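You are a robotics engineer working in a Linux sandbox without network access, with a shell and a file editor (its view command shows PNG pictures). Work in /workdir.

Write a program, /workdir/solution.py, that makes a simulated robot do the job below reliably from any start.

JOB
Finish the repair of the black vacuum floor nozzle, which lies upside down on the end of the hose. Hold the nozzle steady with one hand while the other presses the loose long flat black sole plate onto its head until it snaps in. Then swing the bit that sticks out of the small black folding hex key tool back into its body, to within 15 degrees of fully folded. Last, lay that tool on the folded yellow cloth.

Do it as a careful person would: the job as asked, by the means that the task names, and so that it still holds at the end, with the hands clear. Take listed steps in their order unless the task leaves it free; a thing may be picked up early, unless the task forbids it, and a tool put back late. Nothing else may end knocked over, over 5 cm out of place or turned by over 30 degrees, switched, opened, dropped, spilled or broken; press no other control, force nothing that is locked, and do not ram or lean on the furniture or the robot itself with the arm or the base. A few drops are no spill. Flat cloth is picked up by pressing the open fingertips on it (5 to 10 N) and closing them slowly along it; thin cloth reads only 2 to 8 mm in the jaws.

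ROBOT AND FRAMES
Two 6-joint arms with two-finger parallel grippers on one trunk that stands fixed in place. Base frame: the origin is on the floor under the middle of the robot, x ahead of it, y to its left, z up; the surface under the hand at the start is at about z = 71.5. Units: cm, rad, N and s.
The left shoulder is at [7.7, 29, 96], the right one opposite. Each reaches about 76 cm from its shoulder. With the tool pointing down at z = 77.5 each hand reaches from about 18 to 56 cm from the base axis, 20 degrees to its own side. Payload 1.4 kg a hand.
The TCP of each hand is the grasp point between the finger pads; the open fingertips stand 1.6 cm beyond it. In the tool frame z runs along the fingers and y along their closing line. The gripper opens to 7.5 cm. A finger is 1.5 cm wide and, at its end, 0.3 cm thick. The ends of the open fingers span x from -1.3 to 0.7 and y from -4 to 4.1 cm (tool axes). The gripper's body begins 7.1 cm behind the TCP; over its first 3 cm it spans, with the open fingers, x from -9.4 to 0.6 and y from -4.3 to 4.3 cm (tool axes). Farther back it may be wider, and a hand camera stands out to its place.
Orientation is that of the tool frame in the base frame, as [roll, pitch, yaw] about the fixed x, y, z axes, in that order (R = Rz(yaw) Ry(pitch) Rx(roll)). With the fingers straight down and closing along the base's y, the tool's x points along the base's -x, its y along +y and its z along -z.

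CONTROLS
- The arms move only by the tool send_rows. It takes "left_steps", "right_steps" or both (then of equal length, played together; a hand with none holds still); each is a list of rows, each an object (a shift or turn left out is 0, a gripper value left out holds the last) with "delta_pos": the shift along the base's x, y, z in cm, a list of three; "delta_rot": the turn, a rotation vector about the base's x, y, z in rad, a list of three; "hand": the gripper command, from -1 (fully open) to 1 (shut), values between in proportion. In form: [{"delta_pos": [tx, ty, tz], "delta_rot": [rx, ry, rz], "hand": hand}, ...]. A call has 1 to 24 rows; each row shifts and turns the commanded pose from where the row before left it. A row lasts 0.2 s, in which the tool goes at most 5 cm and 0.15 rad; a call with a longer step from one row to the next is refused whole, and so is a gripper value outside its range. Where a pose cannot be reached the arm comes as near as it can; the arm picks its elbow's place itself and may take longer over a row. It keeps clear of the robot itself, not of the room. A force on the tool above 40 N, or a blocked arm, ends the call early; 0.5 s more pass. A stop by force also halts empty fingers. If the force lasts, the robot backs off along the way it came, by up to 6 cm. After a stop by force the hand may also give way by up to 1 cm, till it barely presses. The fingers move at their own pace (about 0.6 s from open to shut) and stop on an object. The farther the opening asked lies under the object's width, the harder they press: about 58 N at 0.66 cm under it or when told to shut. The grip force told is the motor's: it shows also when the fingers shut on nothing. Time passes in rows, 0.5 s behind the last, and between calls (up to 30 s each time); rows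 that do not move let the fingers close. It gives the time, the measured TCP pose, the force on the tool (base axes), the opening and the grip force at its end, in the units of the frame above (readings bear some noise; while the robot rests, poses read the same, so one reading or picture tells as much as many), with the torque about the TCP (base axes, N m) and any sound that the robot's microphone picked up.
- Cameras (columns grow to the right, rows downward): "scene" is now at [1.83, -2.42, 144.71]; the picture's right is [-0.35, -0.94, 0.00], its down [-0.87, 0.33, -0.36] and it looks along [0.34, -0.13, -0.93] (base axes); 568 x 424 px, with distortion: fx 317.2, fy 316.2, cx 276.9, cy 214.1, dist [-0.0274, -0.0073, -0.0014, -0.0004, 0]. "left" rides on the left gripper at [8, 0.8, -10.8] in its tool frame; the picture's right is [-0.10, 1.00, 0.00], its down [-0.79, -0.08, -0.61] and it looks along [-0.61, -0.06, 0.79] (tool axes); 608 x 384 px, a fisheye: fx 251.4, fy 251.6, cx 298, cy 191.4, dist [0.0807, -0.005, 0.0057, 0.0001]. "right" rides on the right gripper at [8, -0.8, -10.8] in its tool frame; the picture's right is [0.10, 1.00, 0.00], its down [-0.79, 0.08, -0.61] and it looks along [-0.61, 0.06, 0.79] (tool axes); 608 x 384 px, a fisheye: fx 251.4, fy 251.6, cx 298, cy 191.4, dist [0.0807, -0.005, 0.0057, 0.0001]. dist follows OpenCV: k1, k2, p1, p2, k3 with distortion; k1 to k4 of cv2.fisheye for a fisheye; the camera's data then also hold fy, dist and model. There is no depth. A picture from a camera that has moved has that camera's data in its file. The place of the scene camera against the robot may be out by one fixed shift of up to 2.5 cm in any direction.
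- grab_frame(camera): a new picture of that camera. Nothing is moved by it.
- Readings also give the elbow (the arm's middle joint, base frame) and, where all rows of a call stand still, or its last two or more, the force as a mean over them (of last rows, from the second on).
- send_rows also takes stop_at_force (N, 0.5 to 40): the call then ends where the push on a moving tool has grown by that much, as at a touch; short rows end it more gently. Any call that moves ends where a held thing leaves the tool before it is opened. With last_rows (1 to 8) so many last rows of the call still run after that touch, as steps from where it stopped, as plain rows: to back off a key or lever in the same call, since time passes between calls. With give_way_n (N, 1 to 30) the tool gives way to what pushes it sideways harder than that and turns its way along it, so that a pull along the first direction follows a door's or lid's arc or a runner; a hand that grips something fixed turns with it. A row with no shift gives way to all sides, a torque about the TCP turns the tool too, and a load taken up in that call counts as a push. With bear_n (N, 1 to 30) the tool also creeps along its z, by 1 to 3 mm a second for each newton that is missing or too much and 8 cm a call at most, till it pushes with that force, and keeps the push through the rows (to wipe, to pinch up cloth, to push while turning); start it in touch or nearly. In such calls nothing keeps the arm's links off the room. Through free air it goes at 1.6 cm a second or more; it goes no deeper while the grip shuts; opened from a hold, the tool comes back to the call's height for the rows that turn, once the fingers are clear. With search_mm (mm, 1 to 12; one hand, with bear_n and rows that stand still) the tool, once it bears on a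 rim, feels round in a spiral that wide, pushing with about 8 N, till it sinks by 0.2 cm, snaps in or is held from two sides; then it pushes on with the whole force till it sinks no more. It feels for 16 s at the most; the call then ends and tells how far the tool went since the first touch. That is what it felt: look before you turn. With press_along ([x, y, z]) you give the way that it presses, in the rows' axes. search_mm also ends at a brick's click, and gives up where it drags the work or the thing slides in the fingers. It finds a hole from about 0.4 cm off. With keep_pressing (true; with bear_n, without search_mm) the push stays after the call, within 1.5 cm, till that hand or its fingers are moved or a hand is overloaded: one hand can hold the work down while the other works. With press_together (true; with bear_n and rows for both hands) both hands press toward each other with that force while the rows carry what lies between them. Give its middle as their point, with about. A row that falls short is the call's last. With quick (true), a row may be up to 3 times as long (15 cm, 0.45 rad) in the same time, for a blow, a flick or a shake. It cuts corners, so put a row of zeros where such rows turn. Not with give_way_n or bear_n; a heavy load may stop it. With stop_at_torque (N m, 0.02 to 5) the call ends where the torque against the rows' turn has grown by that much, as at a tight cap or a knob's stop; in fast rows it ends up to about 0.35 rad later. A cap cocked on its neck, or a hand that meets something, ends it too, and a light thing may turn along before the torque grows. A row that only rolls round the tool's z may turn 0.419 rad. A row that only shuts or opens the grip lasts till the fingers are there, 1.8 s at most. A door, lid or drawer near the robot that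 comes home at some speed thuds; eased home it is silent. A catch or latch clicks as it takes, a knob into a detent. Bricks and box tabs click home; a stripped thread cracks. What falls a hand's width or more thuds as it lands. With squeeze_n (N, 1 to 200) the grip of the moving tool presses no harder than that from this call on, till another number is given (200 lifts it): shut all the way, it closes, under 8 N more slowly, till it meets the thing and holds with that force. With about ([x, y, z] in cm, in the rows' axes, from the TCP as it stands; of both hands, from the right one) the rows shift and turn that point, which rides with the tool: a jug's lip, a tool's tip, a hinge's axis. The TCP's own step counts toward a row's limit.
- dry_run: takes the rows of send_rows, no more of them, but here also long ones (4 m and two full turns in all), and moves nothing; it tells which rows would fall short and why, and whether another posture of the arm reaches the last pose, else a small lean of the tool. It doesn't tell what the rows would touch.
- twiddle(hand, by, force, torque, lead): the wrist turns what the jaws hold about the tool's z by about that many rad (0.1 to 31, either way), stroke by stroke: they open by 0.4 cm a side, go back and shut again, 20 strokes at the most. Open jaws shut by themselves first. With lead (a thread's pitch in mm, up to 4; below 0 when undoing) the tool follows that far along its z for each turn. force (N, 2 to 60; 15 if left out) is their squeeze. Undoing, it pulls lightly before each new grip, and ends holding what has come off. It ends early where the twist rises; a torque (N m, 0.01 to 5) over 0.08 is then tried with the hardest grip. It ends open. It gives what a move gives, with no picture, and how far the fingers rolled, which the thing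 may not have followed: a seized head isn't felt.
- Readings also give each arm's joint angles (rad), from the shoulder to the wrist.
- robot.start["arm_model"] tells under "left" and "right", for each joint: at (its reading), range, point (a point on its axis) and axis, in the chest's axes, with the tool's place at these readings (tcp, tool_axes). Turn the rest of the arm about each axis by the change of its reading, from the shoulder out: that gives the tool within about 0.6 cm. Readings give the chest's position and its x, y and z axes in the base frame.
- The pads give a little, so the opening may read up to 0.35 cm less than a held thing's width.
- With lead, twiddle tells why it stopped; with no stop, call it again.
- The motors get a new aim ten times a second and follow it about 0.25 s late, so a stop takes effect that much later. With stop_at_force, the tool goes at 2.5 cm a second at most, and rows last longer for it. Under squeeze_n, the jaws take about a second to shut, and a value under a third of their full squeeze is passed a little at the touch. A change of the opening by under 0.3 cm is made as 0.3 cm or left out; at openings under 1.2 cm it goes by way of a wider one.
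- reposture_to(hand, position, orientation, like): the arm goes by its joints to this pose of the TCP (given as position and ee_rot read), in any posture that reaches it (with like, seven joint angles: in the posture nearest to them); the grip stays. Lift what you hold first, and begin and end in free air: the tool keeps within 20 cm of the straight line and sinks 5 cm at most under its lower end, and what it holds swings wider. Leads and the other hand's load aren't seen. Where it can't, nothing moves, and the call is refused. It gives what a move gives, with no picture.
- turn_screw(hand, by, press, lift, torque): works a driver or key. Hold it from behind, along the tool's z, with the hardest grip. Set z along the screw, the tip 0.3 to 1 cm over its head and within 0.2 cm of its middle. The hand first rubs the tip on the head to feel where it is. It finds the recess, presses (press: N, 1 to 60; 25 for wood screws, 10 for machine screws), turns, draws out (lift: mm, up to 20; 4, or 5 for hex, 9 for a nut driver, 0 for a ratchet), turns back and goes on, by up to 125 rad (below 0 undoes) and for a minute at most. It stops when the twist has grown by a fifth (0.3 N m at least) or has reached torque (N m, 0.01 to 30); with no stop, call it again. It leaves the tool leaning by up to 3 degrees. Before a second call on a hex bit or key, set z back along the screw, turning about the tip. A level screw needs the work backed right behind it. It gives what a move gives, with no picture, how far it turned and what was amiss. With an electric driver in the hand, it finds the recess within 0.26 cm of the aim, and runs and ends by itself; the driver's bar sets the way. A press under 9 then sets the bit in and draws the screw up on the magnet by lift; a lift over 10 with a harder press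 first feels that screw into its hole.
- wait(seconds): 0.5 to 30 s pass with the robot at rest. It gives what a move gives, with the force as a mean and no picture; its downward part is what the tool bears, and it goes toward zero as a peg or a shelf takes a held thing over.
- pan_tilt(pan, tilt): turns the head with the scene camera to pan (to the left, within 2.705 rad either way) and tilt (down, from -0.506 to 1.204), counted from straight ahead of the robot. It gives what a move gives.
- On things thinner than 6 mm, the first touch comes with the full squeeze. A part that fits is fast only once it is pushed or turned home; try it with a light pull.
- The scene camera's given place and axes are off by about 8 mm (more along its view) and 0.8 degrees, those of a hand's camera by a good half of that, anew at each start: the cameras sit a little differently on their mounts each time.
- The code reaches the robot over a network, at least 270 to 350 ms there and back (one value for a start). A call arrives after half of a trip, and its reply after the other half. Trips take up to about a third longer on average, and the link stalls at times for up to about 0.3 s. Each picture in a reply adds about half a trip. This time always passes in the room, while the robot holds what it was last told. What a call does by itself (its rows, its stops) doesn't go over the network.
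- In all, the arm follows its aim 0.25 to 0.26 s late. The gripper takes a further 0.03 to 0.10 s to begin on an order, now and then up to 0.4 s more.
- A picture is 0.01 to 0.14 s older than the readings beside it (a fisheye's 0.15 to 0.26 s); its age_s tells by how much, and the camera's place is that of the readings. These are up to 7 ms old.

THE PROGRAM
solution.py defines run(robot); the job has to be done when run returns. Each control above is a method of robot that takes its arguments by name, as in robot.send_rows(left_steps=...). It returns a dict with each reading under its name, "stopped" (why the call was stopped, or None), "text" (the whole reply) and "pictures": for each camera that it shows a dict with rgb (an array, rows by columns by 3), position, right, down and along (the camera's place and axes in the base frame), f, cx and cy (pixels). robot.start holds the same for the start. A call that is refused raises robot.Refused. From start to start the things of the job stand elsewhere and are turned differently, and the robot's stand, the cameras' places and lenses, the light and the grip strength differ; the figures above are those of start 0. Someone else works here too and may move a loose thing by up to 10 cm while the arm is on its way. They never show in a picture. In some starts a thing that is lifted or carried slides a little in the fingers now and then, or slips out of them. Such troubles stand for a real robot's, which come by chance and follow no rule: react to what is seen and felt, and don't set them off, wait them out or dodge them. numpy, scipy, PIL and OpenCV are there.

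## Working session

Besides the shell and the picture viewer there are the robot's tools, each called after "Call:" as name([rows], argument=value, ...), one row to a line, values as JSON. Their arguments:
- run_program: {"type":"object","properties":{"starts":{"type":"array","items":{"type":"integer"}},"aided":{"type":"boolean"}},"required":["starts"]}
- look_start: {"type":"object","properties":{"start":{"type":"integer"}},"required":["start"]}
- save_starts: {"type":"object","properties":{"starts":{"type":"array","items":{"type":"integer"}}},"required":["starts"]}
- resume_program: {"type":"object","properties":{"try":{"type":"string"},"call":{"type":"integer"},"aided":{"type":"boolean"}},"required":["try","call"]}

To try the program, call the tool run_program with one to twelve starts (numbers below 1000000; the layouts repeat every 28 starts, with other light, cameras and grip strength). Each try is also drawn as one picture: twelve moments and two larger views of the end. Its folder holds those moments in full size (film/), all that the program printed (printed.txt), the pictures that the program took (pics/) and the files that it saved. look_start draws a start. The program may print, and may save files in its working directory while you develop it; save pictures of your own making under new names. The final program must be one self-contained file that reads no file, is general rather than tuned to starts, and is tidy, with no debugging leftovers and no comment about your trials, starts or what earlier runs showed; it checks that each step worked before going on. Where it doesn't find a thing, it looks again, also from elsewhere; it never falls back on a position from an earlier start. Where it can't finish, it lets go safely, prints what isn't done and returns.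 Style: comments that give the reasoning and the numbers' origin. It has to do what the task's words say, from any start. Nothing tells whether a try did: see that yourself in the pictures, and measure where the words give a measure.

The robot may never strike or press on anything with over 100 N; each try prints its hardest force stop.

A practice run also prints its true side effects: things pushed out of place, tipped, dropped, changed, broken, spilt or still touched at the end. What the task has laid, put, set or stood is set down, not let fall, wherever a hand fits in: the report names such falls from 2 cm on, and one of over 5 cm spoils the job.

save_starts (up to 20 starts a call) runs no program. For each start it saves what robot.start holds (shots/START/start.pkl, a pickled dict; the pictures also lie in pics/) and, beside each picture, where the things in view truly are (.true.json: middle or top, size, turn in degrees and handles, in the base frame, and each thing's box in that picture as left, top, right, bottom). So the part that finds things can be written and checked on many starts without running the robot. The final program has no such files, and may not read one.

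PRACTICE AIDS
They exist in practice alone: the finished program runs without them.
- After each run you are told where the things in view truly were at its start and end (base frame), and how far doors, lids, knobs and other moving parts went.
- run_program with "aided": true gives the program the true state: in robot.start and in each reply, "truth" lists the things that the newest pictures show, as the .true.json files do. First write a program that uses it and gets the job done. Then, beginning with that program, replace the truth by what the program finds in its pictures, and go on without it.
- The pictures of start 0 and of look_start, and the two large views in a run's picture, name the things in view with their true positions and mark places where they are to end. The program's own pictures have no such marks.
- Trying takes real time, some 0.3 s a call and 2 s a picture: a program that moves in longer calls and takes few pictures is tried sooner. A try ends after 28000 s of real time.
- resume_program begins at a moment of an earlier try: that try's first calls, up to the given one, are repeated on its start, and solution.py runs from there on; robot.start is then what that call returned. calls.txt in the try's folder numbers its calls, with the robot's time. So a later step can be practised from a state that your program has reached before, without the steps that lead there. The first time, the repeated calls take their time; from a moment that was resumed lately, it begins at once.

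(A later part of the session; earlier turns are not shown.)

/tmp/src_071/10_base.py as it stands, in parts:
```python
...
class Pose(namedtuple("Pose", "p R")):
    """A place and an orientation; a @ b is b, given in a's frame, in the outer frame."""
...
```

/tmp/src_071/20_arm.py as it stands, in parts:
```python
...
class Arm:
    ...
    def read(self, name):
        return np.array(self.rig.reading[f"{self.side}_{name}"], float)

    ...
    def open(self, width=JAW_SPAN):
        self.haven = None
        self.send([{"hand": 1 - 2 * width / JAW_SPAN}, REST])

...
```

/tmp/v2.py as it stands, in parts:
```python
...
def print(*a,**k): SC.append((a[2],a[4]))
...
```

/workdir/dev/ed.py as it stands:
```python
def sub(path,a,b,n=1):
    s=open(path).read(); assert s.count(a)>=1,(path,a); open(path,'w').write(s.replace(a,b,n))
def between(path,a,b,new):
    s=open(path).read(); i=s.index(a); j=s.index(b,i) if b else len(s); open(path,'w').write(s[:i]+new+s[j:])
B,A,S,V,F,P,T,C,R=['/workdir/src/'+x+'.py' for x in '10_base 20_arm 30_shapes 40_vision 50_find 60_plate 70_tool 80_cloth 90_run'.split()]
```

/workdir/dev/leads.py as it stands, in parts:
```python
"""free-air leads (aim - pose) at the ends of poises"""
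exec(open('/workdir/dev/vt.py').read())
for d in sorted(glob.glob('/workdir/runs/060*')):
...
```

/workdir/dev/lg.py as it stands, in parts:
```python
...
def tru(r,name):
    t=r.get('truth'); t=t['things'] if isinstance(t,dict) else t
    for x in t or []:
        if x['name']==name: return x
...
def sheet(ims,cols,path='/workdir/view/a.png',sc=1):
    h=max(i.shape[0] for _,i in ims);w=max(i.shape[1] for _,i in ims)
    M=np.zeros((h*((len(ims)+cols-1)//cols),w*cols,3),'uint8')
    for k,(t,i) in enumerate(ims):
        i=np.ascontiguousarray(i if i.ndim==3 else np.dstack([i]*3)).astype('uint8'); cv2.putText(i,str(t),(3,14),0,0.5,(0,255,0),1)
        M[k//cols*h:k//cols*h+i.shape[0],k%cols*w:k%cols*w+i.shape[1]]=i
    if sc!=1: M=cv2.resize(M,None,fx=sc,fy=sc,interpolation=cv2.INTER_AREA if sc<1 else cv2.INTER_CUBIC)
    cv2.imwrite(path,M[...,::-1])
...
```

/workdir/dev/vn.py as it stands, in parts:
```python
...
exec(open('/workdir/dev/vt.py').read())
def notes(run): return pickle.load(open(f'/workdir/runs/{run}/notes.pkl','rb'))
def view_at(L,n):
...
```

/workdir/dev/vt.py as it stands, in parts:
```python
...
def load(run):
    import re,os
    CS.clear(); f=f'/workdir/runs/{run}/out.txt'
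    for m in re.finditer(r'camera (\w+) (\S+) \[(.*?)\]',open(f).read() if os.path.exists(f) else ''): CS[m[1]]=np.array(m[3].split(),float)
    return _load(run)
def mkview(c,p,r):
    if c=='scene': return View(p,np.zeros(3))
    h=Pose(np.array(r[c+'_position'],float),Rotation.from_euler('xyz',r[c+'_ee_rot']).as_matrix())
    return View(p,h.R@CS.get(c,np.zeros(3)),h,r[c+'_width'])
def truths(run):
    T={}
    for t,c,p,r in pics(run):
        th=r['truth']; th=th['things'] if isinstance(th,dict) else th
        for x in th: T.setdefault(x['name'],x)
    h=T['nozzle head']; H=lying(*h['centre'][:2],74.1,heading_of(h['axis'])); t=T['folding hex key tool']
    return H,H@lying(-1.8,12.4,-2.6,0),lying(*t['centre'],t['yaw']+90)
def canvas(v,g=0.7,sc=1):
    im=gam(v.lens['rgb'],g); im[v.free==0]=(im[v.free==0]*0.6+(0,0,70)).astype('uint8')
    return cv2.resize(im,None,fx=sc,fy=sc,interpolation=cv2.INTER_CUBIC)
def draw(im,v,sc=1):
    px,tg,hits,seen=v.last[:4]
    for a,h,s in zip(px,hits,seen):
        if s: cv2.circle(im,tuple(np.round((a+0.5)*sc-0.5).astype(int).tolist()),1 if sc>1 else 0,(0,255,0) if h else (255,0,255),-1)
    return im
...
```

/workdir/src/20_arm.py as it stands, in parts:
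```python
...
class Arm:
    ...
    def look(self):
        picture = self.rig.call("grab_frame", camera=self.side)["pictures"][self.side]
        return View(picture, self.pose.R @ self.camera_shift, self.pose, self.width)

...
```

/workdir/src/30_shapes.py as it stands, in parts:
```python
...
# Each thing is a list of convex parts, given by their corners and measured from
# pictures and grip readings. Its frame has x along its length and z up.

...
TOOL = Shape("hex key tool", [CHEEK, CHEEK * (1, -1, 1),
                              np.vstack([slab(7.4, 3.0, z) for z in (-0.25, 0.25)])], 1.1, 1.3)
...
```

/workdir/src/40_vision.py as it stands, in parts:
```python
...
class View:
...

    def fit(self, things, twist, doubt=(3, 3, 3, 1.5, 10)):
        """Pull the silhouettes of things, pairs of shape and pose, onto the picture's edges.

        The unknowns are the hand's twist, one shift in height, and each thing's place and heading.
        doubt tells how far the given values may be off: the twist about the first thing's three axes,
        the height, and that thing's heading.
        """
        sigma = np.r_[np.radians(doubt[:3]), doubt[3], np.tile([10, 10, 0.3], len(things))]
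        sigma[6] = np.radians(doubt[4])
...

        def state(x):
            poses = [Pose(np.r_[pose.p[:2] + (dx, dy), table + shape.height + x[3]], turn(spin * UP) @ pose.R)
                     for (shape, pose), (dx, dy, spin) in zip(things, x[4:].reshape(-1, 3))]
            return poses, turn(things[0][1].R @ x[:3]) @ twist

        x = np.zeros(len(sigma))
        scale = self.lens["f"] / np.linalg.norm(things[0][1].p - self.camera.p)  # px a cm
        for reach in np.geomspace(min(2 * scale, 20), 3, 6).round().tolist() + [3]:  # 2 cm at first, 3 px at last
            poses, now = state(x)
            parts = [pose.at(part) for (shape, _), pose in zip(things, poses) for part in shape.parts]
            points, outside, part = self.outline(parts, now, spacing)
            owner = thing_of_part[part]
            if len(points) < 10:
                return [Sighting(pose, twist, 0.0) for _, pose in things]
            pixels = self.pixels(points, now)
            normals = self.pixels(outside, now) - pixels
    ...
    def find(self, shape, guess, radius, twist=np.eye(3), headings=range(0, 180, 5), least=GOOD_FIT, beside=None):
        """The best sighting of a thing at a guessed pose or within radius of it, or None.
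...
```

```bash
cd /workdir; head -40 runs/073_start71013/out.txt | cut -c1-170; echo; head -70 runs/073_start71010/out.txt | cut -c1-170; grep -c . runs/073_start71010/out.txt; grep TROUBLE runs/073_start71010/out.txt
```

```text
camera left 0.6 [-0.46 -0.28 -0.16]
camera right 0.6 [-0.46 -0.14  0.47]
22 scene hex key tool 0.83 [ 57.43 -12.58  72.37] 120.0 tw [-0.  0.  0.] err [ 0.08  1.37 -0.23] -0.0
28 tool hex key tool 0.69 [ 56.73 -12.51  72.8 ] -59.3 tw [-0.  -0.5 -0. ] err [-0.34  0.8   0.2 ] 0.7
   bit [0.49 0.  ] (np.True_, np.True_) False
   drag [3.99 0.28 0.  ] 3.6
31 near hex key tool 0.60 [ 56.58 -12.65  72.78] -58.3 tw [-0.3 -1.5 -0.1] err [-0.28  0.61  0.18] 1.7
   bridge [-0.46 -0.08  0.18] [-4.9 -1.9  4.4]
TROUBLE the right hand is at the end of its reach
46 scene hex key tool 0.82 [ 57.34 -12.44  72.37] 120.2 tw [-0.  0.  0.] err [-0.08  1.37 -0.23] 0.2
52 tool hex key tool 0.70 [ 56.74 -12.58  72.8 ] 121.5 tw [0.2 1.  0. ] err [-0.26  0.78  0.2 ] 1.5
   bit [0.02 0.53] (np.True_, np.True_) False
   drag [3.99 0.28 0.  ] 3.6
55 near hex key tool 0.59 [ 56.62 -12.84  72.78] -58.5 tw [-0.4 -1.5 -0. ] err [-0.1   0.54  0.18] 1.5
   bridge [-0.21 -0.04  0.09] [-2.4 -0.6  8.9]
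TROUBLE the right hand is at the end of its reach
65 scene hex key tool 0.81 [ 57.41 -12.59  72.38] 119.8 tw [-0.  0.  0.] err [ 0.08  1.35 -0.22] -0.2
71 tool hex key tool 0.68 [ 56.79 -12.65  72.81] 121.8 tw [0.1 1.4 0. ] err [-0.18  0.79  0.21] 1.8
   bit [0.01 0.52] (np.True_, np.True_) False
   drag [3.99 0.27 0.  ] 3.6
74 near hex key tool 0.61 [ 56.67 -12.84  72.78] -58.4 tw [-0.1 -1.7  0. ] err [-0.07  0.59  0.18] 1.6
   bridge [-0.23 -0.05  0.09] [-1.8  0.6  7.4]
TROUBLE the right hand is at the end of its reach
85 scene hex key tool 0.82 [ 57.43 -12.58  72.38] 120.2 tw [-0.  0.  0.] err [ 0.08  1.38 -0.22] 0.2
91 tool hex key tool 0.72 [ 56.82 -12.63  72.82] 121.9 tw [0.1 1.5 0. ] err [-0.18  0.82  0.22] 1.9
   bit [0.01 0.5 ] (np.True_, np.True_) False
   drag [3.99 0.27 0.  ] 3.6
94 near hex key tool 0.62 [ 56.63 -12.85  72.8 ] -58.3 tw [-0.3 -1.7  0. ] err [-0.09  0.55  0.2 ] 1.7
   bridge [-0.29  0.08  0.04] [-4.9 -0.5 10. ]
TROUBLE the right hand is at the end of its reach
104 scene hex key tool 0.81 [ 57.45 -12.6   72.37] 120.1 tw [-0.  0.  0.] err [ 0.11  1.38 -0.23] 0.1
110 tool hex key tool 0.68 [ 56.74 -12.6   72.82] 121.4 tw [0.3 1.1 0. ] err [-0.25  0.77  0.22] 1.4
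   bit [0.01 0.43] (np.True_, np.True_) False
   drag [3.99 0.27 0.  ] 3.6
113 near hex key tool 0.61 [ 56.55 -12.75  72.79] -58.5 tw [-0.8 -1.6 -0. ] err [-0.21  0.53  0.19] 1.5
   bridge [-0.21  0.03  0.1 ] [2.6 0.2 8.7]
TROUBLE the right hand is at the end of its reach
122 scene hex key tool 0.81 [ 57.4  -12.59  72.37] -60.3 tw [ 0. -0. -0.] err [ 0.07  1.35 -0.23] -0.3
128 tool hex key tool 0.66 [ 56.75 -12.65  72.8 ] 121.8 tw [0.3 1.5 0. ] err [-0.21  0.75  0.2 ] 1.8
   bit [0.02 0.5 ] (np.True_, np.True_) False

camera left 0.59 [ 0.14 -0.16 -0.37]
camera right 0.62 [ 0.78  0.37 -0.35]
22 scene hex key tool 0.91 [ 63.66 -18.45  72.17] 95.7 tw [-0.  0. -0.] err [ 2.02  1.79 -0.43] 0.7
28 tool hex key tool 0.82 [ 61.89 -16.44  72.31] -81.7 tw [-0.1  2.8 -0. ] err [-0.14  0.2  -0.29] 3.3
   bit [ 0.77 -0.06] (np.False_, np.True_) False
   drag [-6.83  4.16  0.  ] 3.2
31 near hex key tool 0.78 [ 61.88 -16.19  72.47] -81.3 tw [-0.4  2.9 -0. ] err [-0.39  0.22 -0.13] 3.7
   bridge [-0.63 -0.02  0.19] [1.8 0.5 5.2]
48 tool hex key tool 0.88 [ 57.02 -13.18  72.58] 98.4 tw [ 0.7 -2.2 -0.1] err [-0.29  0.44 -0.02] 4.4
   bit [-0.01  0.78] (np.True_, np.False_) False
   drag [ 2.98 -2.66  0.  ] 3.6
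51 near hex key tool 0.80 [ 56.87 -13.41  72.55] -81.9 tw [-1.4  2.5 -0. ] err [-0.07  0.27 -0.05] 4.1
   bridge [-0.49 -0.25  0.13] [4.7 2.6 4.7]
68 tool hex key tool 0.83 [ 58.4  -14.72  72.43] 98.6 tw [ 1.1 -2.3 -0. ] err [-0.17  0.11 -0.17] 4.6
   bit [0.  0.7] (np.True_, np.False_) False
   drag [ 0.09 -4.    0.  ] 3.6
71 near hex key tool 0.83 [ 58.45 -14.49  72.5 ] -81.8 tw [-1.1  2.6  0. ] err [-0.4   0.18 -0.1 ] 4.2
   bridge [-0.21  0.03  0.12] [-5.6 -2.   8.1]
85 tool hex key tool 0.86 [ 58.75 -16.38  72.39] 97.2 tw [ 0.7 -2.9  0. ] err [-0.01  0.06 -0.21] 4.2
   bit [0.15 0.77] (np.True_, np.False_) False
   drag [-0.04 -4.    0.  ] 3.6
88 near hex key tool 0.84 [ 58.81 -16.05  72.49] -82.4 tw [-0.9  3.1 -0. ] err [-0.34  0.13 -0.11] 4.6
   bridge [-0.22  0.12  0.14] [3.3 0.7 8.2]
101 tool hex key tool 0.85 [ 59.4  -18.14  72.37] 96.9 tw [ 0.5 -2.3 -0. ] err [ 0.04  0.1  -0.23] 4.9
   bit [0.03 0.8 ] (np.True_, np.False_) False
   drag [-2.7   2.95  0.  ] 3.6
104 near hex key tool 0.82 [ 59.39 -17.67  72.49] -83.5 tw [-0.8  3.2  0. ] err [-0.42  0.1  -0.11] 4.5
   bridge [-0.38 -0.18  0.14] [-2.3 -0.4  7.4]
119 tool hex key tool 0.88 [ 58.64 -16.34  72.48] 96.5 tw [ 0.6 -2.6  0. ] err [-0.45  0.36 -0.12] 4.5
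   bit [0.1  0.77] (np.True_, np.False_) False
   drag [ 1.01 -3.87  0.  ] 3.6
122 near hex key tool 0.84 [ 58.59 -16.67  72.5 ] -84.0 tw [-0.7  3.   0.1] err [-0.12  0.3  -0.1 ] 4.0
   bridge [-0.27  0.02  0.1 ] [-0.4  0.   8.5]
133 tool hex key tool 0.86 [ 59.1  -18.36  72.48] -84.5 tw [-0.6  3.8  0.1] err [-0.24  0.01 -0.12] 3.5
   bit [0.81 0.06] (np.False_, np.True_) False
   drag [-0.18 -4.    0.  ] 3.6
136 near hex key tool 0.84 [ 59.26 -18.19  72.51] -83.7 tw [-0.5  3.3  0. ] err [-0.41  0.17 -0.09] 4.3
   bridge [-0.25 -0.19  0.12] [-0.5  0.6  7.7]
TROUBLE the bit still sticks out
149 scene hex key tool 0.95 [ 61.36 -21.27  72.22] 94.0 tw [-0.  0. -0.] err [ 1.94  1.99 -0.38] 2.0
155 tool hex key tool 0.83 [ 59.5  -19.56  72.12] 97.1 tw [ 0.  -1.1  0. ] err [ 0.16  0.19 -0.48] 5.1
   bit [0.01 0.81] (np.True_, np.False_) False
   drag [-3.32  2.23  0.  ] 3.6
158 near hex key tool 0.79 [ 59.43 -19.1   72.45] -83.7 tw [-0.3  2.6  0.1] err [-0.3   0.14 -0.15] 4.3
   bridge [-0.16  0.02  0.16] [ 1.7 -0.2  6.4]
174 tool hex key tool 0.88 [ 58.21 -17.84  72.53] 95.5 tw [ 0.3 -2.8  0.1] err [-0.46  0.22 -0.07] 4.5
   bit [0.08 0.73] (np.True_, np.False_) False
   drag [ 2.73 -2.92  0.  ] 3.6
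177 near hex key tool 0.83 [ 58.3  -18.25  72.5 ] -84.4 tw [-0.1  2.7  0.1] err [-0.04  0.3  -0.1 ] 4.6
   bridge [-0.52 -0.09  0.17] [-2.8 -0.9  4.1]
194 tool hex key tool 0.82 [ 59.95 -19.52  72.49] 95.0 tw [ 0.2 -3.3  0.1] err [-0.28  0.16 -0.11] 4.0
   bit [-0.03  0.77] (np.True_, np.False_) False
   drag [-3.78  1.3   0.  ] 3.6
197 near hex key tool 0.88 [ 60.03 -19.43  72.53] -84.6 tw [-0.3  3.2  0. ] err [-0.37  0.23 -0.07] 4.4
   bridge [-0.63 -0.03  0.12] [1.8 0.3 5.3]
214 tool hex key tool 0.90 [ 58.08 -18.68  72.52] 96.0 tw [ 0.2 -2.2  0. ] err [-0.22  0.28 -0.08] 5.0
   bit [-0.01  0.74] (np.True_, np.False_) False
   drag [ 3.37 -2.16  0.  ] 3.6
217 near hex key tool 0.84 [ 58.1  -18.91  72.48] -84.6 tw [-0.2  2.5  0.1] err [ 0.02  0.3  -0.12] 4.4
   bridge [-0.23  0.04  0.1 ] [ 0.5 -0.4  7.2]
232 tool hex key tool 0.84 [ 60.54 -19.85  72.48] -85.6 tw [0.1 3.4 0.1] err [-0.04  0.24 -0.12] 3.4
   bit [ 0.81 -0.01] (np.False_, np.True_) False
   drag [-3.9   4.56  0.  ] 3.4
235 near hex key tool 0.81 [ 60.45 -19.58  72.52] -84.8 tw [-0.4  3.  -0. ] err [-0.32  0.16 -0.08] 4.2
   bridge [-0.71 -0.04  0.1 ] [-4.9 -1.8  6.8]
251 tool hex key tool 0.87 [ 58.74 -16.51  72.55] 95.0 tw [ 0.8 -2.5 -0. ] err [-0.19  0.44 -0.05] 4.0
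   bit [0.1  0.77] (np.True_, np.True_) False
   drag [ 0.99 -3.88  0.  ] 3.6
254 near hex key tool 0.78 [ 58.59 -16.59  72.53] -85.3 tw [-0.7  2.8  0. ] err [-0.1   0.29 -0.07] 3.7
   bridge [-0.56 -0.1   0.13] [4.3 1.9 4.6]
319
TROUBLE the bit still sticks out
TROUBLE the bit still sticks out
TROUBLE the bit still sticks out
TROUBLE the bit still sticks out
TROUBLE the bit still sticks out
TROUBLE the right hand is at the end of its reach
TROUBLE the jaws read 4.4 cm on the hex key tool
TROUBLE the hex key tool did not lie flat
```

```bash
cd /workdir; awk '/drop at call 346/,/drop at call 530/' runs/073_start71017/out.txt | cut -c1-190 | head -24; echo ...; awk '/drop at call 680/,0' runs/073_start71017/out.txt | cut -c1-170; echo; awk '/drop at call 175/,0' runs/073_start71016/out.txt | grep -v "scene cloth\|hold\|   bit" | cut -c1-150
```

```text
drop at call 346: off 3.5 skew -60 tilt 18 z 73.4
352 scene cloth 0.94 [ 41.5 -23.5  73.5] 50.0 tw [0. 0. 0.] err [-1.77  0.92  0.  ] 5.0
354 scene hex key tool 0.76 [ 47.03 -13.87  72.36] 95.4 tw [-0.  0. -0.] err [ 0.19  2.44 -1.04] 7.4
360 tool hex key tool 0.58 [ 44.93 -12.75  73.02] 87.2 tw [-1.3 -5.6  0. ] err [-0.86  0.3  -0.38] -0.8
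   bit [ 0.02 -0.03] (np.True_, np.True_) True
363 near hex key tool 0.57 [ 44.83 -12.78  73.06] 89.1 tw [-2.4 -7.2 -0.1] err [-0.83  0.2  -0.34] 1.1
   felt [-0.26  0.48 -0.27] [-0.8  0.8  4.3]
   drag [3.11 2.51 0.  ] 1.0690403871238234
381 near hex key tool 0.58 [ 45.18 -12.79  72.65] 87.6 tw [-2.9 -8.8  0. ] err [-0.92  0.45 -0.75] -0.4
   bridge [0.22 0.15 0.5 ] [-3.5 -2.3  9.7]
386 !! ['drag_clear', 'grasp_tool'] None stopped in row 7 (right hand): the force on the tool passed its limit at 40 N (the readings are from after the stop); the commanded pose is now the m
TROUBLE stopped in row 7 (right hand): the force on the tool passed its limit at 40 N (the readings are from after the stop); the commanded pose is now the measured one
392 scene cloth 0.94 [ 41.5 -23.5  73.5] 50.0 tw [0. 0. 0.] err [-1.91  0.92  0.  ] 5.0
394 scene hex key tool 0.92 [ 48.55 -13.48  73.26] 122.6 tw [ 0.  0. -0.] err [ 0.84 -1.77 -0.24] 51.6
400 askew 2 hex key tool 0.86 [ 46.65 -13.65  73.04] -60.4 tw [ 0.   0.9 -0. ] err [ 0.07 -0.03 -0.46] 48.6
TROUBLE the hex key tool did not lie flat
413 scene hex key tool 0.86 [ 50.77 -12.31  72.28] -56.7 tw [ 0. -0. -0.] err [-1.02 -1.92 -0.32] 0.3
419 tool hex key tool 0.81 [ 48.73 -12.34  71.96] 121.2 tw [-0.1 -0.8  0. ] err [ 0.07 -0.19 -0.64] -1.8
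   bit [0.01 0.02] (np.True_, np.True_) True
422 near hex key tool 0.75 [ 48.61 -12.22  72.2 ] -58.6 tw [-0.1  1.7 -0. ] err [ 0.23 -0.16 -0.4 ] -1.6
   bridge [-0.46 -0.11 -0.36] [ 2.8  0.4 11.7]
428 fingertip TRUE bit -0.0 ([48.6, -12.5, 72.6], 33.0, 179)
434 scene cloth 0.94 [ 41.5 -23.5  73.5] 50.0 tw [0. 0. 0.] err [-1.91  0.92  0.  ] 5.0
436 scene hex key tool 0.84 [ 50.74 -12.32  72.3 ] -56.3 tw [ 0. -0. -0.] err [-0.98 -1.91 -0.3 ] 1.7
...
drop at call 680: off 4.4 skew -40 tilt 90 z 73.5
686 scene cloth 0.95 [ 40.5 -24.   73.5] 50.0 tw [0. 0. 0.] err [-1.89  1.09  0.  ] 4.0
688 scene hex key tool 0.92 [ 49.89 -16.93  73.14] 101.3 tw [-0.  0.  0.] err [-1.48  1.62 -0.36] 49.3
694 askew 1 hex key tool 0.75 [ 49.19 -16.72  73.49] -83.7 tw [ 7.5  2.1 -0.4] err [-1.22  0.94 -0.01] 44.3
TROUBLE the hex key tool did not lie flat
709 scene hex key tool 0.91 [ 52.43 -13.91  73.31] -41.0 tw [-0. -0. -0.] err [-0.08  1.75 -0.19] 42.0
715 askew 2 hex key tool 0.85 [ 50.77 -14.07  73.07] 134.9 tw [-0.5 -0.5 -0. ] err [-0.12  0.08 -0.43] 37.9
TROUBLE the hex key tool did not lie flat
729 scene hex key tool 0.79 [ 54.41 -12.28  72.39] -41.9 tw [ 0. -0. -0.] err [-1.39 -1.6  -0.21] 1.1
735 tool hex key tool 0.76 [ 52.61 -12.64  72.13] 136.1 tw [-0.   1.4  0. ] err [-0.32 -0.11 -0.47] -0.9
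   bit [ 0.07 -0.01] (np.True_, np.True_) False
738 near hex key tool 0.74 [ 52.5  -12.45  72.26] 136.0 tw [-0.2  1.1  0. ] err [-0.12 -0.18 -0.34] -1.0
   bridge [-0.23 -0.1   0.22] [-2.5 -1.4 15.4]
743 fingertip TRUE bit 3.3 ([52.4, -12.5, 72.6], 47.0, 1)
749 scene cloth 0.95 [ 40.5 -24.   73.5] 50.0 tw [0. 0. 0.] err [-1.89  1.09  0.  ] 4.0
751 scene hex key tool 0.77 [ 54.36 -12.23  72.4 ] 138.5 tw [-0.  0.  0.] err [-1.25 -1.54 -0.2 ] 1.5
757 tool hex key tool 0.76 [ 52.63 -12.52  72.08] 135.6 tw [-0.4  1.   0. ] err [-0.18 -0.14 -0.52] -1.4
   bit [0.06 0.  ] (np.True_, np.True_) False
760 near hex key tool 0.67 [ 52.4  -12.36  72.55] 135.9 tw [-0.3  2.1 -0. ] err [ 0.09 -0.1  -0.05] -1.1
   felt [0.27 0.4  0.1 ] [-5.1 -2.8  6.1]
778 !! ['rise', 'carry_tool'] None stopped in row 6 (right hand): the held thing left the tool; the commanded pose is now the measured one
TROUBLE stopped in row 6 (right hand): the held thing left the tool; the commanded pose is now the measured one
784 scene cloth 0.95 [ 40.5 -24.   73.5] 50.0 tw [0. 0. 0.] err [-1.89  1.09  0.  ] 4.0
786 scene hex key tool 0.76 [ 52.93 -13.03  72.39] 137.2 tw [-0.  0. -0.] err [-1.34 -1.53 -0.21] 1.2
792 tool hex key tool 0.72 [ 51.04 -13.26  72.03] 134.1 tw [0.  0.5 0. ] err [-0.14 -0.05 -0.57] -1.9
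   bit [0.01 0.03] (np.True_, np.True_) False
795 near hex key tool 0.69 [ 50.93 -13.13  72.57] -45.2 tw [ 0.1 -2.  -0.1] err [ 0.03 -0.07 -0.03] -1.2
   felt [-0.21 -0.34  0.08] [-0.8 -0.5  6.5]
   hold 0.46 0.04
805 !! ['travel', 'carry_tool'] None stopped in row 6 (right hand): the held thing left the tool; the commanded pose is now the measured one
TROUBLE stopped in row 6 (right hand): the held thing left the tool; the commanded pose is now the measured one
811 scene cloth 0.95 [ 40.5 -24.   73.5] 50.0 tw [0. 0. 0.] err [-1.89  1.09  0.  ] 4.0
813 scene hex key tool 0.70 [ 48.57 -16.84  72.56] -37.2 tw [ 0. -0. -0.] err [-1.31 -1.36 -0.04] 0.8
819 tool hex key tool 0.74 [ 47.01 -17.19  71.91] 139.8 tw [-0.3  0.9 -0. ] err [-0.3  -0.12 -0.69] -2.2
   bit [ 0.01 -0.  ] (np.True_, np.True_) False
822 lost hex key tool 0.33 [ 45.8  -16.48  73.25] 143.7 tw [-0.7  2.6 -0.4] err [1.09 0.07 0.65] 1.7
TROUBLE the hex key tool is no longer where the right hand saw it
828 scene cloth 0.95 [ 40.5 -24.   73.5] 50.0 tw [0. 0. 0.] err [-1.89  1.09  0.  ] 4.0
830 scene hex key tool 0.73 [ 48.57 -16.83  72.59] -35.9 tw [-0. -0.  0.] err [-1.3  -1.37 -0.01] 2.1
836 tool hex key tool 0.73 [ 46.95 -17.06  71.85] -41.0 tw [ 0.4 -0.2 -0. ] err [-0.17 -0.19 -0.75] -3.0
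   bit [-0.  0.] (np.True_, np.True_) False
839 lost hex key tool 0.29 [ 45.82 -16.48  73.09] 144.0 tw [-1.   1.3 -0.4] err [1.07 0.05 0.49] 2.0
TROUBLE the hex key tool is no longer where the right hand saw it
845 scene cloth 0.95 [ 40.5 -24.   73.5] 50.0 tw [0. 0. 0.] err [-1.89  1.09  0.  ] 4.0
847 scene hex key tool 0.70 [ 48.57 -16.84  72.57] 143.1 tw [ 0.  0. -0.] err [-1.32 -1.35 -0.03] 1.1
853 tool hex key tool 0.73 [ 47.08 -17.18  71.95] 140.3 tw [-0.4  1.4  0. ] err [-0.35 -0.17 -0.65] -1.7
   bit [-0.  0.] (np.True_, np.True_) False
856 lost hex key tool 0.31 [ 45.92 -16.64  73.21] -36.1 tw [ 0.6 -3.1 -0.3] err [0.9  0.11 0.61] 1.9
TROUBLE the hex key tool is no longer where the right hand saw it

drop at call 175: off 1.9 skew -60 tilt 20 z 73.8
183 scene hex key tool 0.79 [ 50.8  -14.78  72.56] 125.9 tw [-0. -0.  0.] err [-0.34 -0.07 -1.24] 12.9
189 askew 2 hex key tool 0.60 [ 51.17 -12.38  73.89] 129.7 tw [-7.9 -9.8  1.6] err [ 1.73 -1.35  0.09] 16.7
TROUBLE the hex key tool did not lie flat
208 scene hex key tool 0.79 [ 51.07 -13.82  72.52] -62.5 tw [ 0.  0. -0.] err [-0.15  0.21 -1.08] 4.5
214 askew 2 hex key tool 0.59 [ 51.61 -13.52  73.23] -46.5 tw [-0.7  2.  -0. ] err [-0.09 -0.41 -0.37] 20.5
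TROUBLE the hex key tool did not lie flat
233 scene hex key tool 0.85 [ 52.17 -11.17  72.37] 124.8 tw [-0.  0.  0.] err [ 0.81  0.46 -0.23] 1.8
239 tool hex key tool 0.71 [ 53.22 -10.66  72.57] 128.8 tw [-0.3 -2.4 -0. ] err [ 0.67 -0.7  -0.03] 5.8
242 lost hex key tool 0.45 [ 52.88 -11.42  73.15] 128.9 tw [-0.8 -1.8 -0. ] err [0.22 0.01 0.55] 5.9
TROUBLE the hex key tool is no longer where the right hand saw it
248 scene hex key tool 0.87 [ 52.19 -11.14  72.37] 123.5 tw [-0.  0.  0.] err [ 0.82  0.43 -0.23] 0.5
254 tool hex key tool 0.72 [ 53.16 -10.73  72.64] 128.9 tw [-0.3 -2.3 -0. ] err [ 0.64 -0.61  0.04] 5.9
257 lost hex key tool 0.42 [ 52.86 -11.45  73.16] 128.9 tw [-0.8 -1.8  0. ] err [0.2  0.04 0.56] 5.9
TROUBLE the hex key tool is no longer where the right hand saw it
263 scene hex key tool 0.83 [ 52.21 -11.13  72.34] 124.5 tw [-0.  0.  0.] err [ 0.82  0.41 -0.26] 1.5
269 tool hex key tool 0.67 [ 53.12 -10.88  72.67] -51.1 tw [ 0.   2.2 -0. ] err [ 0.54 -0.49  0.07] 5.9
272 lost hex key tool 0.45 [ 52.85 -11.44  73.14] 128.9 tw [-0.7 -2.   0. ] err [0.22 0.04 0.54] 5.9
TROUBLE the hex key tool is no longer where the right hand saw it
278 scene hex key tool 0.83 [ 52.19 -11.16  72.38] 124.5 tw [-0.  0.  0.] err [ 0.81  0.44 -0.22] 1.5
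284 tool hex key tool 0.62 [ 53.01 -10.97  72.86] -50.8 tw [ 0.2  1.9 -0. ] err [ 0.53 -0.35  0.26] 6.2
287 near hex key tool 0.65 [ 53.11 -11.01  72.54] 129.1 tw [-0.2 -2.2  0. ] err [ 0.44 -0.42 -0.06] 6.1
   bridge [-0.25  0.04 -0.03] [-1.9 -1.3 13.9]
291 fingertip TRUE bit 11.6 ([53.0, -11.6, 72.6], 33.0, 1)
299 scene hex key tool 0.85 [ 52.26 -11.18  72.3 ] 124.4 tw [-0.  0.  0.] err [ 0.75  0.39 -0.3 ] 1.4
305 tool hex key tool 0.71 [ 53.16 -10.6   72.57] 128.1 tw [-0.5 -3.2  0. ] err [ 0.75 -0.68 -0.03] 5.1
308 near hex key tool 0.50 [ 52.4  -10.89  72.96] 127.6 tw [-0.3 -2.8  0.1] err [0.92 0.12 0.36] 4.6
   felt [ 0.16  0.33 -0.14] [-4.3 -2.5  2.3]
327 cloth cloth 0.53 [ 50.  -24.5  73.5] 10.0 tw [2.6 1.  0.1] err [-0.4  0.1  0. ] -80.0
330 setdown TRUE bit 11.7 ([50.0, -24.4, 74.4], 93.0, 1)
337 tool hex key tool 0.68 [ 50.08 -24.44  75.41] 8.7 tw [ 2.4 -0.6  0.1] err [-0.09 -0.26  0.81] 5.7
343 scene hex key tool 0.83 [ 50.75 -24.87  72.43] -170.2 tw [0. 0. 0.] err [-0.74  0.21 -2.17] 6.8
349 tool hex key tool 0.76 [ 50.24 -24.3   75.24] 9.4 tw [ 2.6 -2.2  0.1] err [-0.26 -0.38  0.64] 6.4
352 near hex key tool 0.71 [ 50.45 -24.34  75.1 ] 9.2 tw [ 3.3 -2.9  0.2] err [-0.47 -0.34  0.5 ] 6.2
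   felt [-0.64  0.04 -0.52] [-3.8 -0.8  3.3]
drop at call 368: off 2.4 skew -60 tilt 32 z 73.5
374 scene hex key tool 0.79 [ 53.88 -15.72  72.37] 138.2 tw [-0.  0.  0.] err [ 0.2   0.25 -1.13] 5.2
TROUBLE the right hand does not see the hex key tool near [ 54. -16.  72.]
388 high hex key tool 0.72 [ 65.94 -29.56  73.77] 100.0 tw [ 1.8 -0.5  0. ] err [-18.15   0.86   0.27] -33.0
TROUBLE the right hand does not see the hex key tool near [ 66. -30.  74.]
400 scene hex key tool 0.80 [ 54.86 -15.37  72.4 ] 138.6 tw [-0.  0.  0.] err [-0.21 -0.7  -1.1 ] 5.6
TROUBLE the right hand does not see the hex key tool near [ 55. -15.  72.]
416 scene hex key tool 0.76 [ 53.35 -16.37  72.36] 136.6 tw [-0.  0.  0.] err [ 0.09  1.08 -1.14] 3.6
422 askew 0 hex key tool 0.82 [ 53.73 -15.28  73.38] 141.3 tw [ 2.  -3.7 -0. ] err [ 0.63  0.05 -0.12] 8.3
TROUBLE the hex key tool did not lie flat
438 high hex key tool 0.75 [ 56.23 -12.32  72.17] 162.8 tw [-0.5  0.7 -0. ] err [ 0.23 -1.62 -0.43] 5.8
444 tool hex key tool 0.72 [ 56.54 -13.41  72.42] 162.9 tw [-0.3  0.2 -0. ] err [-0.49 -0.74 -0.18] 5.9
447 near hex key tool 0.68 [ 56.45 -13.86  72.44] 162.9 tw [-0.1  0.6  0. ] err [-0.58 -0.29 -0.16] 5.9
   bridge [-0.23 -0.04  0.05] [-5.  -1.8 15.4]
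452 fingertip TRUE bit 9.2 ([55.8, -13.9, 72.6], 67.0, 1)
462 high hex key tool 0.76 [ 56.07 -12.17  71.99] 161.4 tw [-0.7 -0.  -0. ] err [ 0.43 -1.7  -0.61] 4.4
468 tool hex key tool 0.69 [ 56.55 -13.43  72.49] 163.0 tw [-0.1  0.5  0. ] err [-0.51 -0.72 -0.11] 6.0
471 near hex key tool 0.58 [ 55.72 -13.83  72.73] 162.3 tw [-0.5  1.6  0.1] err [ 0.1  -0.03  0.13] 5.3
   felt [0.29 0.02 0.03] [-6.9 -2.8  6. ]
486 cloth cloth 0.54 [ 50.  -26.   73.5] 10.0 tw [-0.3 -1.6  0.1] err [-0.11  0.4   0.  ] -79.0
489 setdown TRUE bit 9.3 ([49.7, -26.0, 74.4], 92.0, 3)
496 tool hex key tool 0.76 [ 50.3  -26.31  75.38] 7.7 tw [ 0.7 -2.3  0. ] err [-0.5  -0.07  0.78] 5.7
```

```bash
cd /workdir; cat > /tmp/t9.py <<'E'
exec(open('/workdir/dev/vt.py').read())
import pickle
ims=[]
for run in sys.argv[1:]:
    L=load(run); N=pickle.load(open(f'/workdir/runs/{run}/notes.pkl','rb')); last={}; R={}
    for i,(t,n,k,o) in enumerate(L):
        last={**last,**o}
        if n=='grab_frame': R[i]=(k['camera'],o['pictures'][k['camera']],last)
    prev=None; done=set()
    for n,tag,k,pose,tw,sc in N:
        if tag=='lost' and 'key' in k:
            c,p,r=R[n-1]; v=mkview(c,p,r); tt=tru(r,'folding hex key tool')
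            key=tuple(np.round(tt['centre']))
            if key not in done:
                done.add(key)
                g=Pose(*prev[0]); f,=v.fit([(TOOL,g)],prev[1]); im=draw(canvas(v),v)
                f2=v.find(TOOL,g,2,prev[1],least=0.2)
                print(run,n-1,tt['centre'],tt['tilt'],round(f.score,2),f.pose.p,f2 and (round(f2.score,2),f2.pose.p))
                ims.append((n-1,im))
        if tag=='tool': prev=(pose,tw)
sheet(ims[:6],2)
E
python3 /tmp/t9.py 073_start71017 073_start71016 072_start71015 072_start71016
```

```text
073_start71017 601 [47.6, -15.9, 72.6] 179 0.77 [ 47.71 -16.23  72.1 ] (np.float64(0.77), array([ 47.69, -16.28,  72.13]))
073_start71017 822 [46.7, -17.1, 72.6] 1 0.32 [ 45.79 -16.48  73.25] (np.float64(0.34), array([ 45.76, -16.47,  73.3 ]))
073_start71016 242 [53.0, -11.6, 72.6] 1 0.46 [ 52.87 -11.42  73.15] (np.float64(0.68), array([ 53.21, -11.04,  72.56]))
072_start71015 559 [44.4, -17.2, 72.6] 1 0.43 [ 43.5  -16.16  73.51] (np.float64(0.54), array([ 43.15, -16.23,  74.98]))
072_start71016 146 [53.7, -13.8, 73.5] 18 0.4 [ 53.19 -12.66  72.81] (np.float64(0.41), array([ 53.18, -12.65,  72.81]))
072_start71016 397 [50.4, -12.7, 72.6] 1 0.47 [ 48.48 -12.39  74.99] (np.float64(0.45), array([ 49.07, -12.38,  74.99]))
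```

View /workdir/view/a.png

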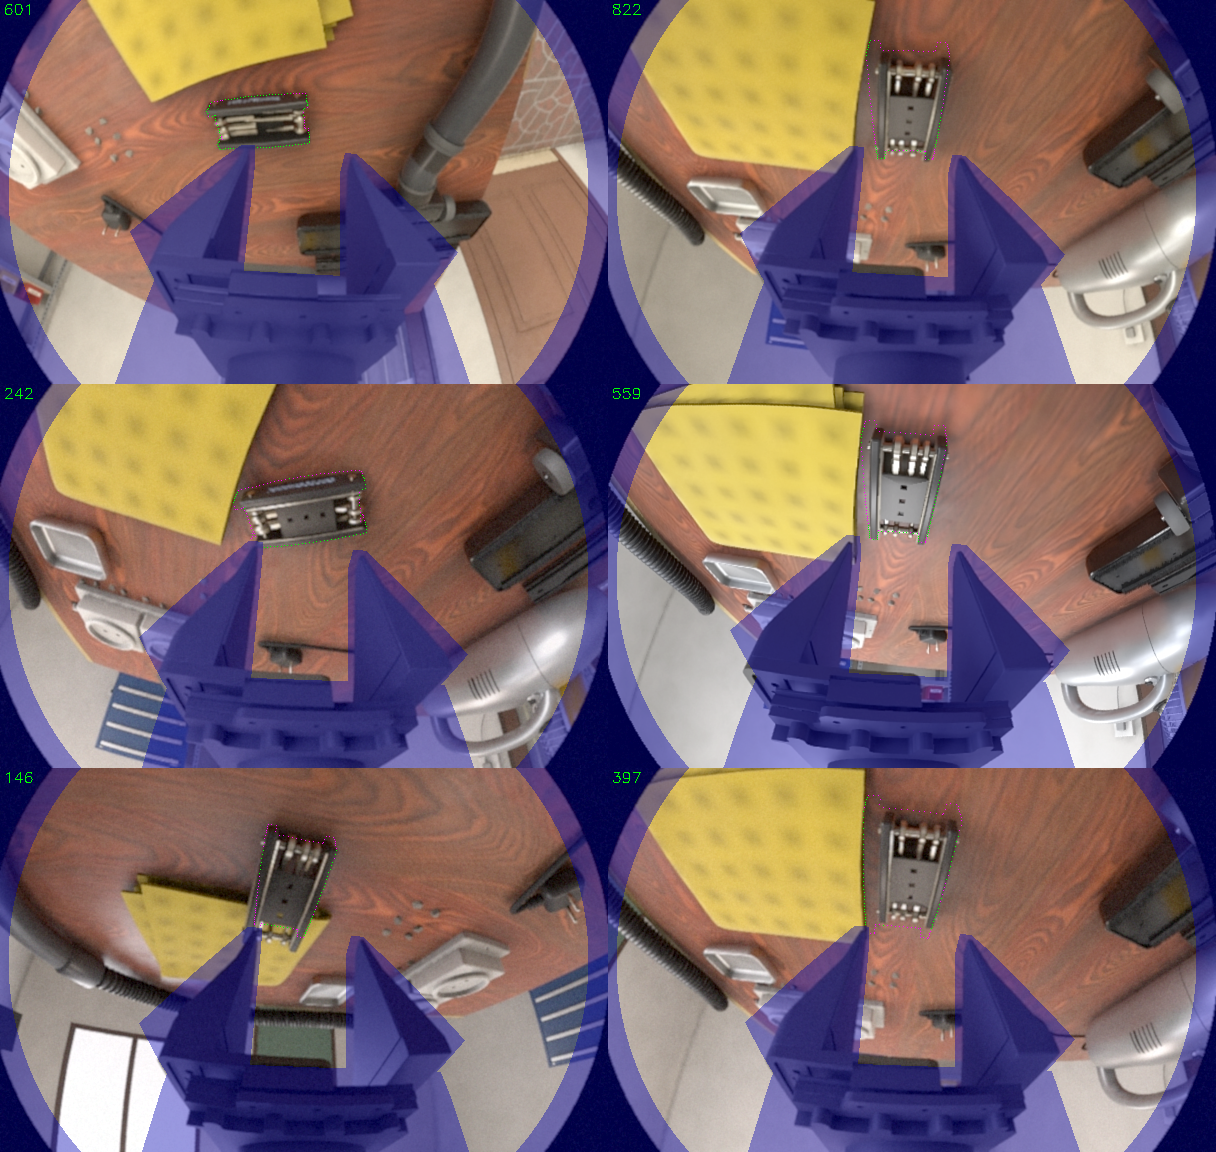

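```bash
cd /workdir; cat > /tmp/e.py <<'E'
exec(open('/workdir/dev/ed.py').read())
sub(V,"def fit(self, things, twist, doubt=(3, 3, 3, 1.5, 10)):","def fit(self, things, twist, doubt=(3, 3, 3, 1.5, 10), spread=2.0):")
sub(V,"np.geomspace(min(2 * scale, 20), 3, 6).round().tolist() + [3]:  # 2 cm at first, 3 px at last","np.geomspace(spread * min(scale, 10), 3, 6).round().tolist() + [3]:  # in px")
E
python3 /tmp/e.py; cat > /tmp/t10.py <<'E'
exec(open('/workdir/dev/vt.py').read())
import pickle
from multiprocessing import Pool
def job(run):
    out=[]
    L=load(run); N=pickle.load(open(f'/workdir/runs/{run}/notes.pkl','rb')); last={}; R={}
    for i,(t,n,k,o) in enumerate(L):
        last={**last,**o}
        if n=='grab_frame': R[i]=(k['camera'],o['pictures'][k['camera']],last)
    prev=None
    for n,tag,k,pose,tw,sc in N:
        if tag in('lost','near') and 'key' in k and prev:
            c,p,r=R[n-1]; v=mkview(c,p,r); tt=tru(r,'folding hex key tool')
            if not tt or 5<tt['tilt']<175: continue
            g=Pose(*prev[0]); fs=[v.fit([(TOOL,g)],prev[1],spread=s)[0] for s in (2,1.2,0.7)]
            out.append((run,n-1,[(f.score,np.linalg.norm((f.pose.p-tt['centre'])[:2]),f.pose.p[2]-tt['centre'][2],np.linalg.norm(f.pose.p-fs[0].pose.p)) for f in fs]))
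        if tag in('tool','near') and 'key' in k: prev=(pose,tw)
    return out
with Pool(2) as P: A=sum(P.map(job,sys.argv[1:]),[])
S=np.array([a[2] for a in A]); print(S.shape)
for a,s in zip(A,S):
    if s[0,0]<0.56 or s[:,3].max()>0.6: print(a[0],a[1],'   '.join('%.2f xy%.1f z%.1f'%tuple(x[:3]) for x in s))
print(S.mean(0))
E
python3 /tmp/t10.py $(cd runs; ls -d 072* 073* 065* 064* 068* | while read r; do [ -f $r/notes.pkl ] && echo $r; done)
```

```text
(247, 3, 4)
064_start10 311 0.55 xy0.6 z-0.1   0.56 xy0.6 z-0.1   0.56 xy0.6 z-0.1
064_start5001 187 0.77 xy0.5 z0.3   0.77 xy0.5 z0.3   0.45 xy0.8 z-0.8
064_start6008 157 0.74 xy0.5 z0.0   0.12 xy1.3 z-0.5   0.12 xy1.3 z-0.5
065_start5001 199 0.74 xy0.6 z0.3   0.74 xy0.6 z0.3   0.42 xy2.3 z-1.8
065_start6013 172 0.67 xy0.2 z0.2   0.67 xy0.2 z0.2   0.53 xy2.4 z-2.2
072_start71002 178 0.51 xy2.4 z2.3   0.63 xy0.6 z0.4   0.65 xy0.7 z0.4
072_start71002 299 0.76 xy0.4 z0.4   0.77 xy0.4 z0.4   0.48 xy1.0 z-1.7
072_start71007 120 0.60 xy2.3 z1.5   0.59 xy2.3 z1.5   0.54 xy0.9 z0.8
072_start71007 212 0.46 xy2.2 z1.7   0.53 xy1.1 z0.9   0.45 xy0.9 z0.5
072_start71015 84 0.68 xy1.4 z0.3   0.69 xy1.4 z0.3   0.09 xy1.7 z0.3
072_start71015 559 0.43 xy1.4 z0.9   0.67 xy1.1 z0.3   0.67 xy1.1 z0.3
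072_start71015 576 0.46 xy1.3 z0.9   0.68 xy1.1 z0.4   0.68 xy1.1 z0.4
072_start71016 84 0.67 xy1.7 z0.2   0.67 xy1.7 z0.2   0.42 xy0.2 z-1.4
072_start71016 270 0.53 xy0.9 z3.8   0.53 xy0.9 z3.8   0.53 xy0.9 z3.8
072_start71016 331 0.53 xy1.3 z3.4   0.53 xy1.3 z3.4   0.53 xy1.3 z3.4
072_start71016 351 0.56 xy1.3 z3.2   0.56 xy1.3 z3.2   0.57 xy1.3 z3.2
072_start71016 397 0.47 xy1.9 z2.4   0.49 xy0.9 z0.3   0.48 xy0.9 z0.3
072_start71016 414 0.47 xy2.1 z2.5   0.55 xy0.8 z0.3   0.55 xy0.8 z0.3
073_start71002 398 0.48 xy0.8 z0.9   0.58 xy0.2 z0.3   0.60 xy0.2 z0.4
073_start71010 823 0.73 xy0.8 z0.4   0.73 xy0.8 z0.4   0.56 xy1.8 z-1.5
073_start71016 84 0.68 xy1.4 z0.2   0.68 xy1.4 z0.2   0.44 xy0.2 z-1.5
073_start71016 242 0.46 xy0.2 z0.6   0.68 xy0.7 z-0.1   0.66 xy0.7 z-0.1
073_start71016 257 0.42 xy0.2 z0.6   0.65 xy0.6 z-0.1   0.64 xy0.6 z-0.1
073_start71016 272 0.45 xy0.2 z0.5   0.45 xy0.2 z0.5   0.65 xy0.6 z-0.1
073_start71016 308 0.50 xy0.9 z0.4   0.50 xy0.9 z0.4   0.50 xy0.9 z0.4
073_start71017 588 0.53 xy3.2 z2.3   0.46 xy0.3 z-0.0   0.45 xy0.3 z-0.0
073_start71017 601 0.23 xy1.9 z0.7   0.19 xy3.5 z1.0   0.19 xy3.5 z1.0
073_start71017 822 0.33 xy1.1 z0.7   0.61 xy0.3 z-0.1   0.59 xy0.3 z-0.1
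073_start71017 839 0.30 xy1.1 z0.5   0.61 xy0.4 z-0.1   0.61 xy0.4 z-0.1
073_start71017 856 0.31 xy0.9 z0.6   0.62 xy0.2 z-0.1   0.62 xy0.2 z-0.1
073_start71019 399 0.51 xy2.2 z2.2   0.66 xy0.2 z0.4   0.64 xy0.1 z0.4
[[0.73 0.59 0.22 0.  ]
 [0.73 0.55 0.15 0.11]
 [0.72 0.56 0.09 0.21]]
```

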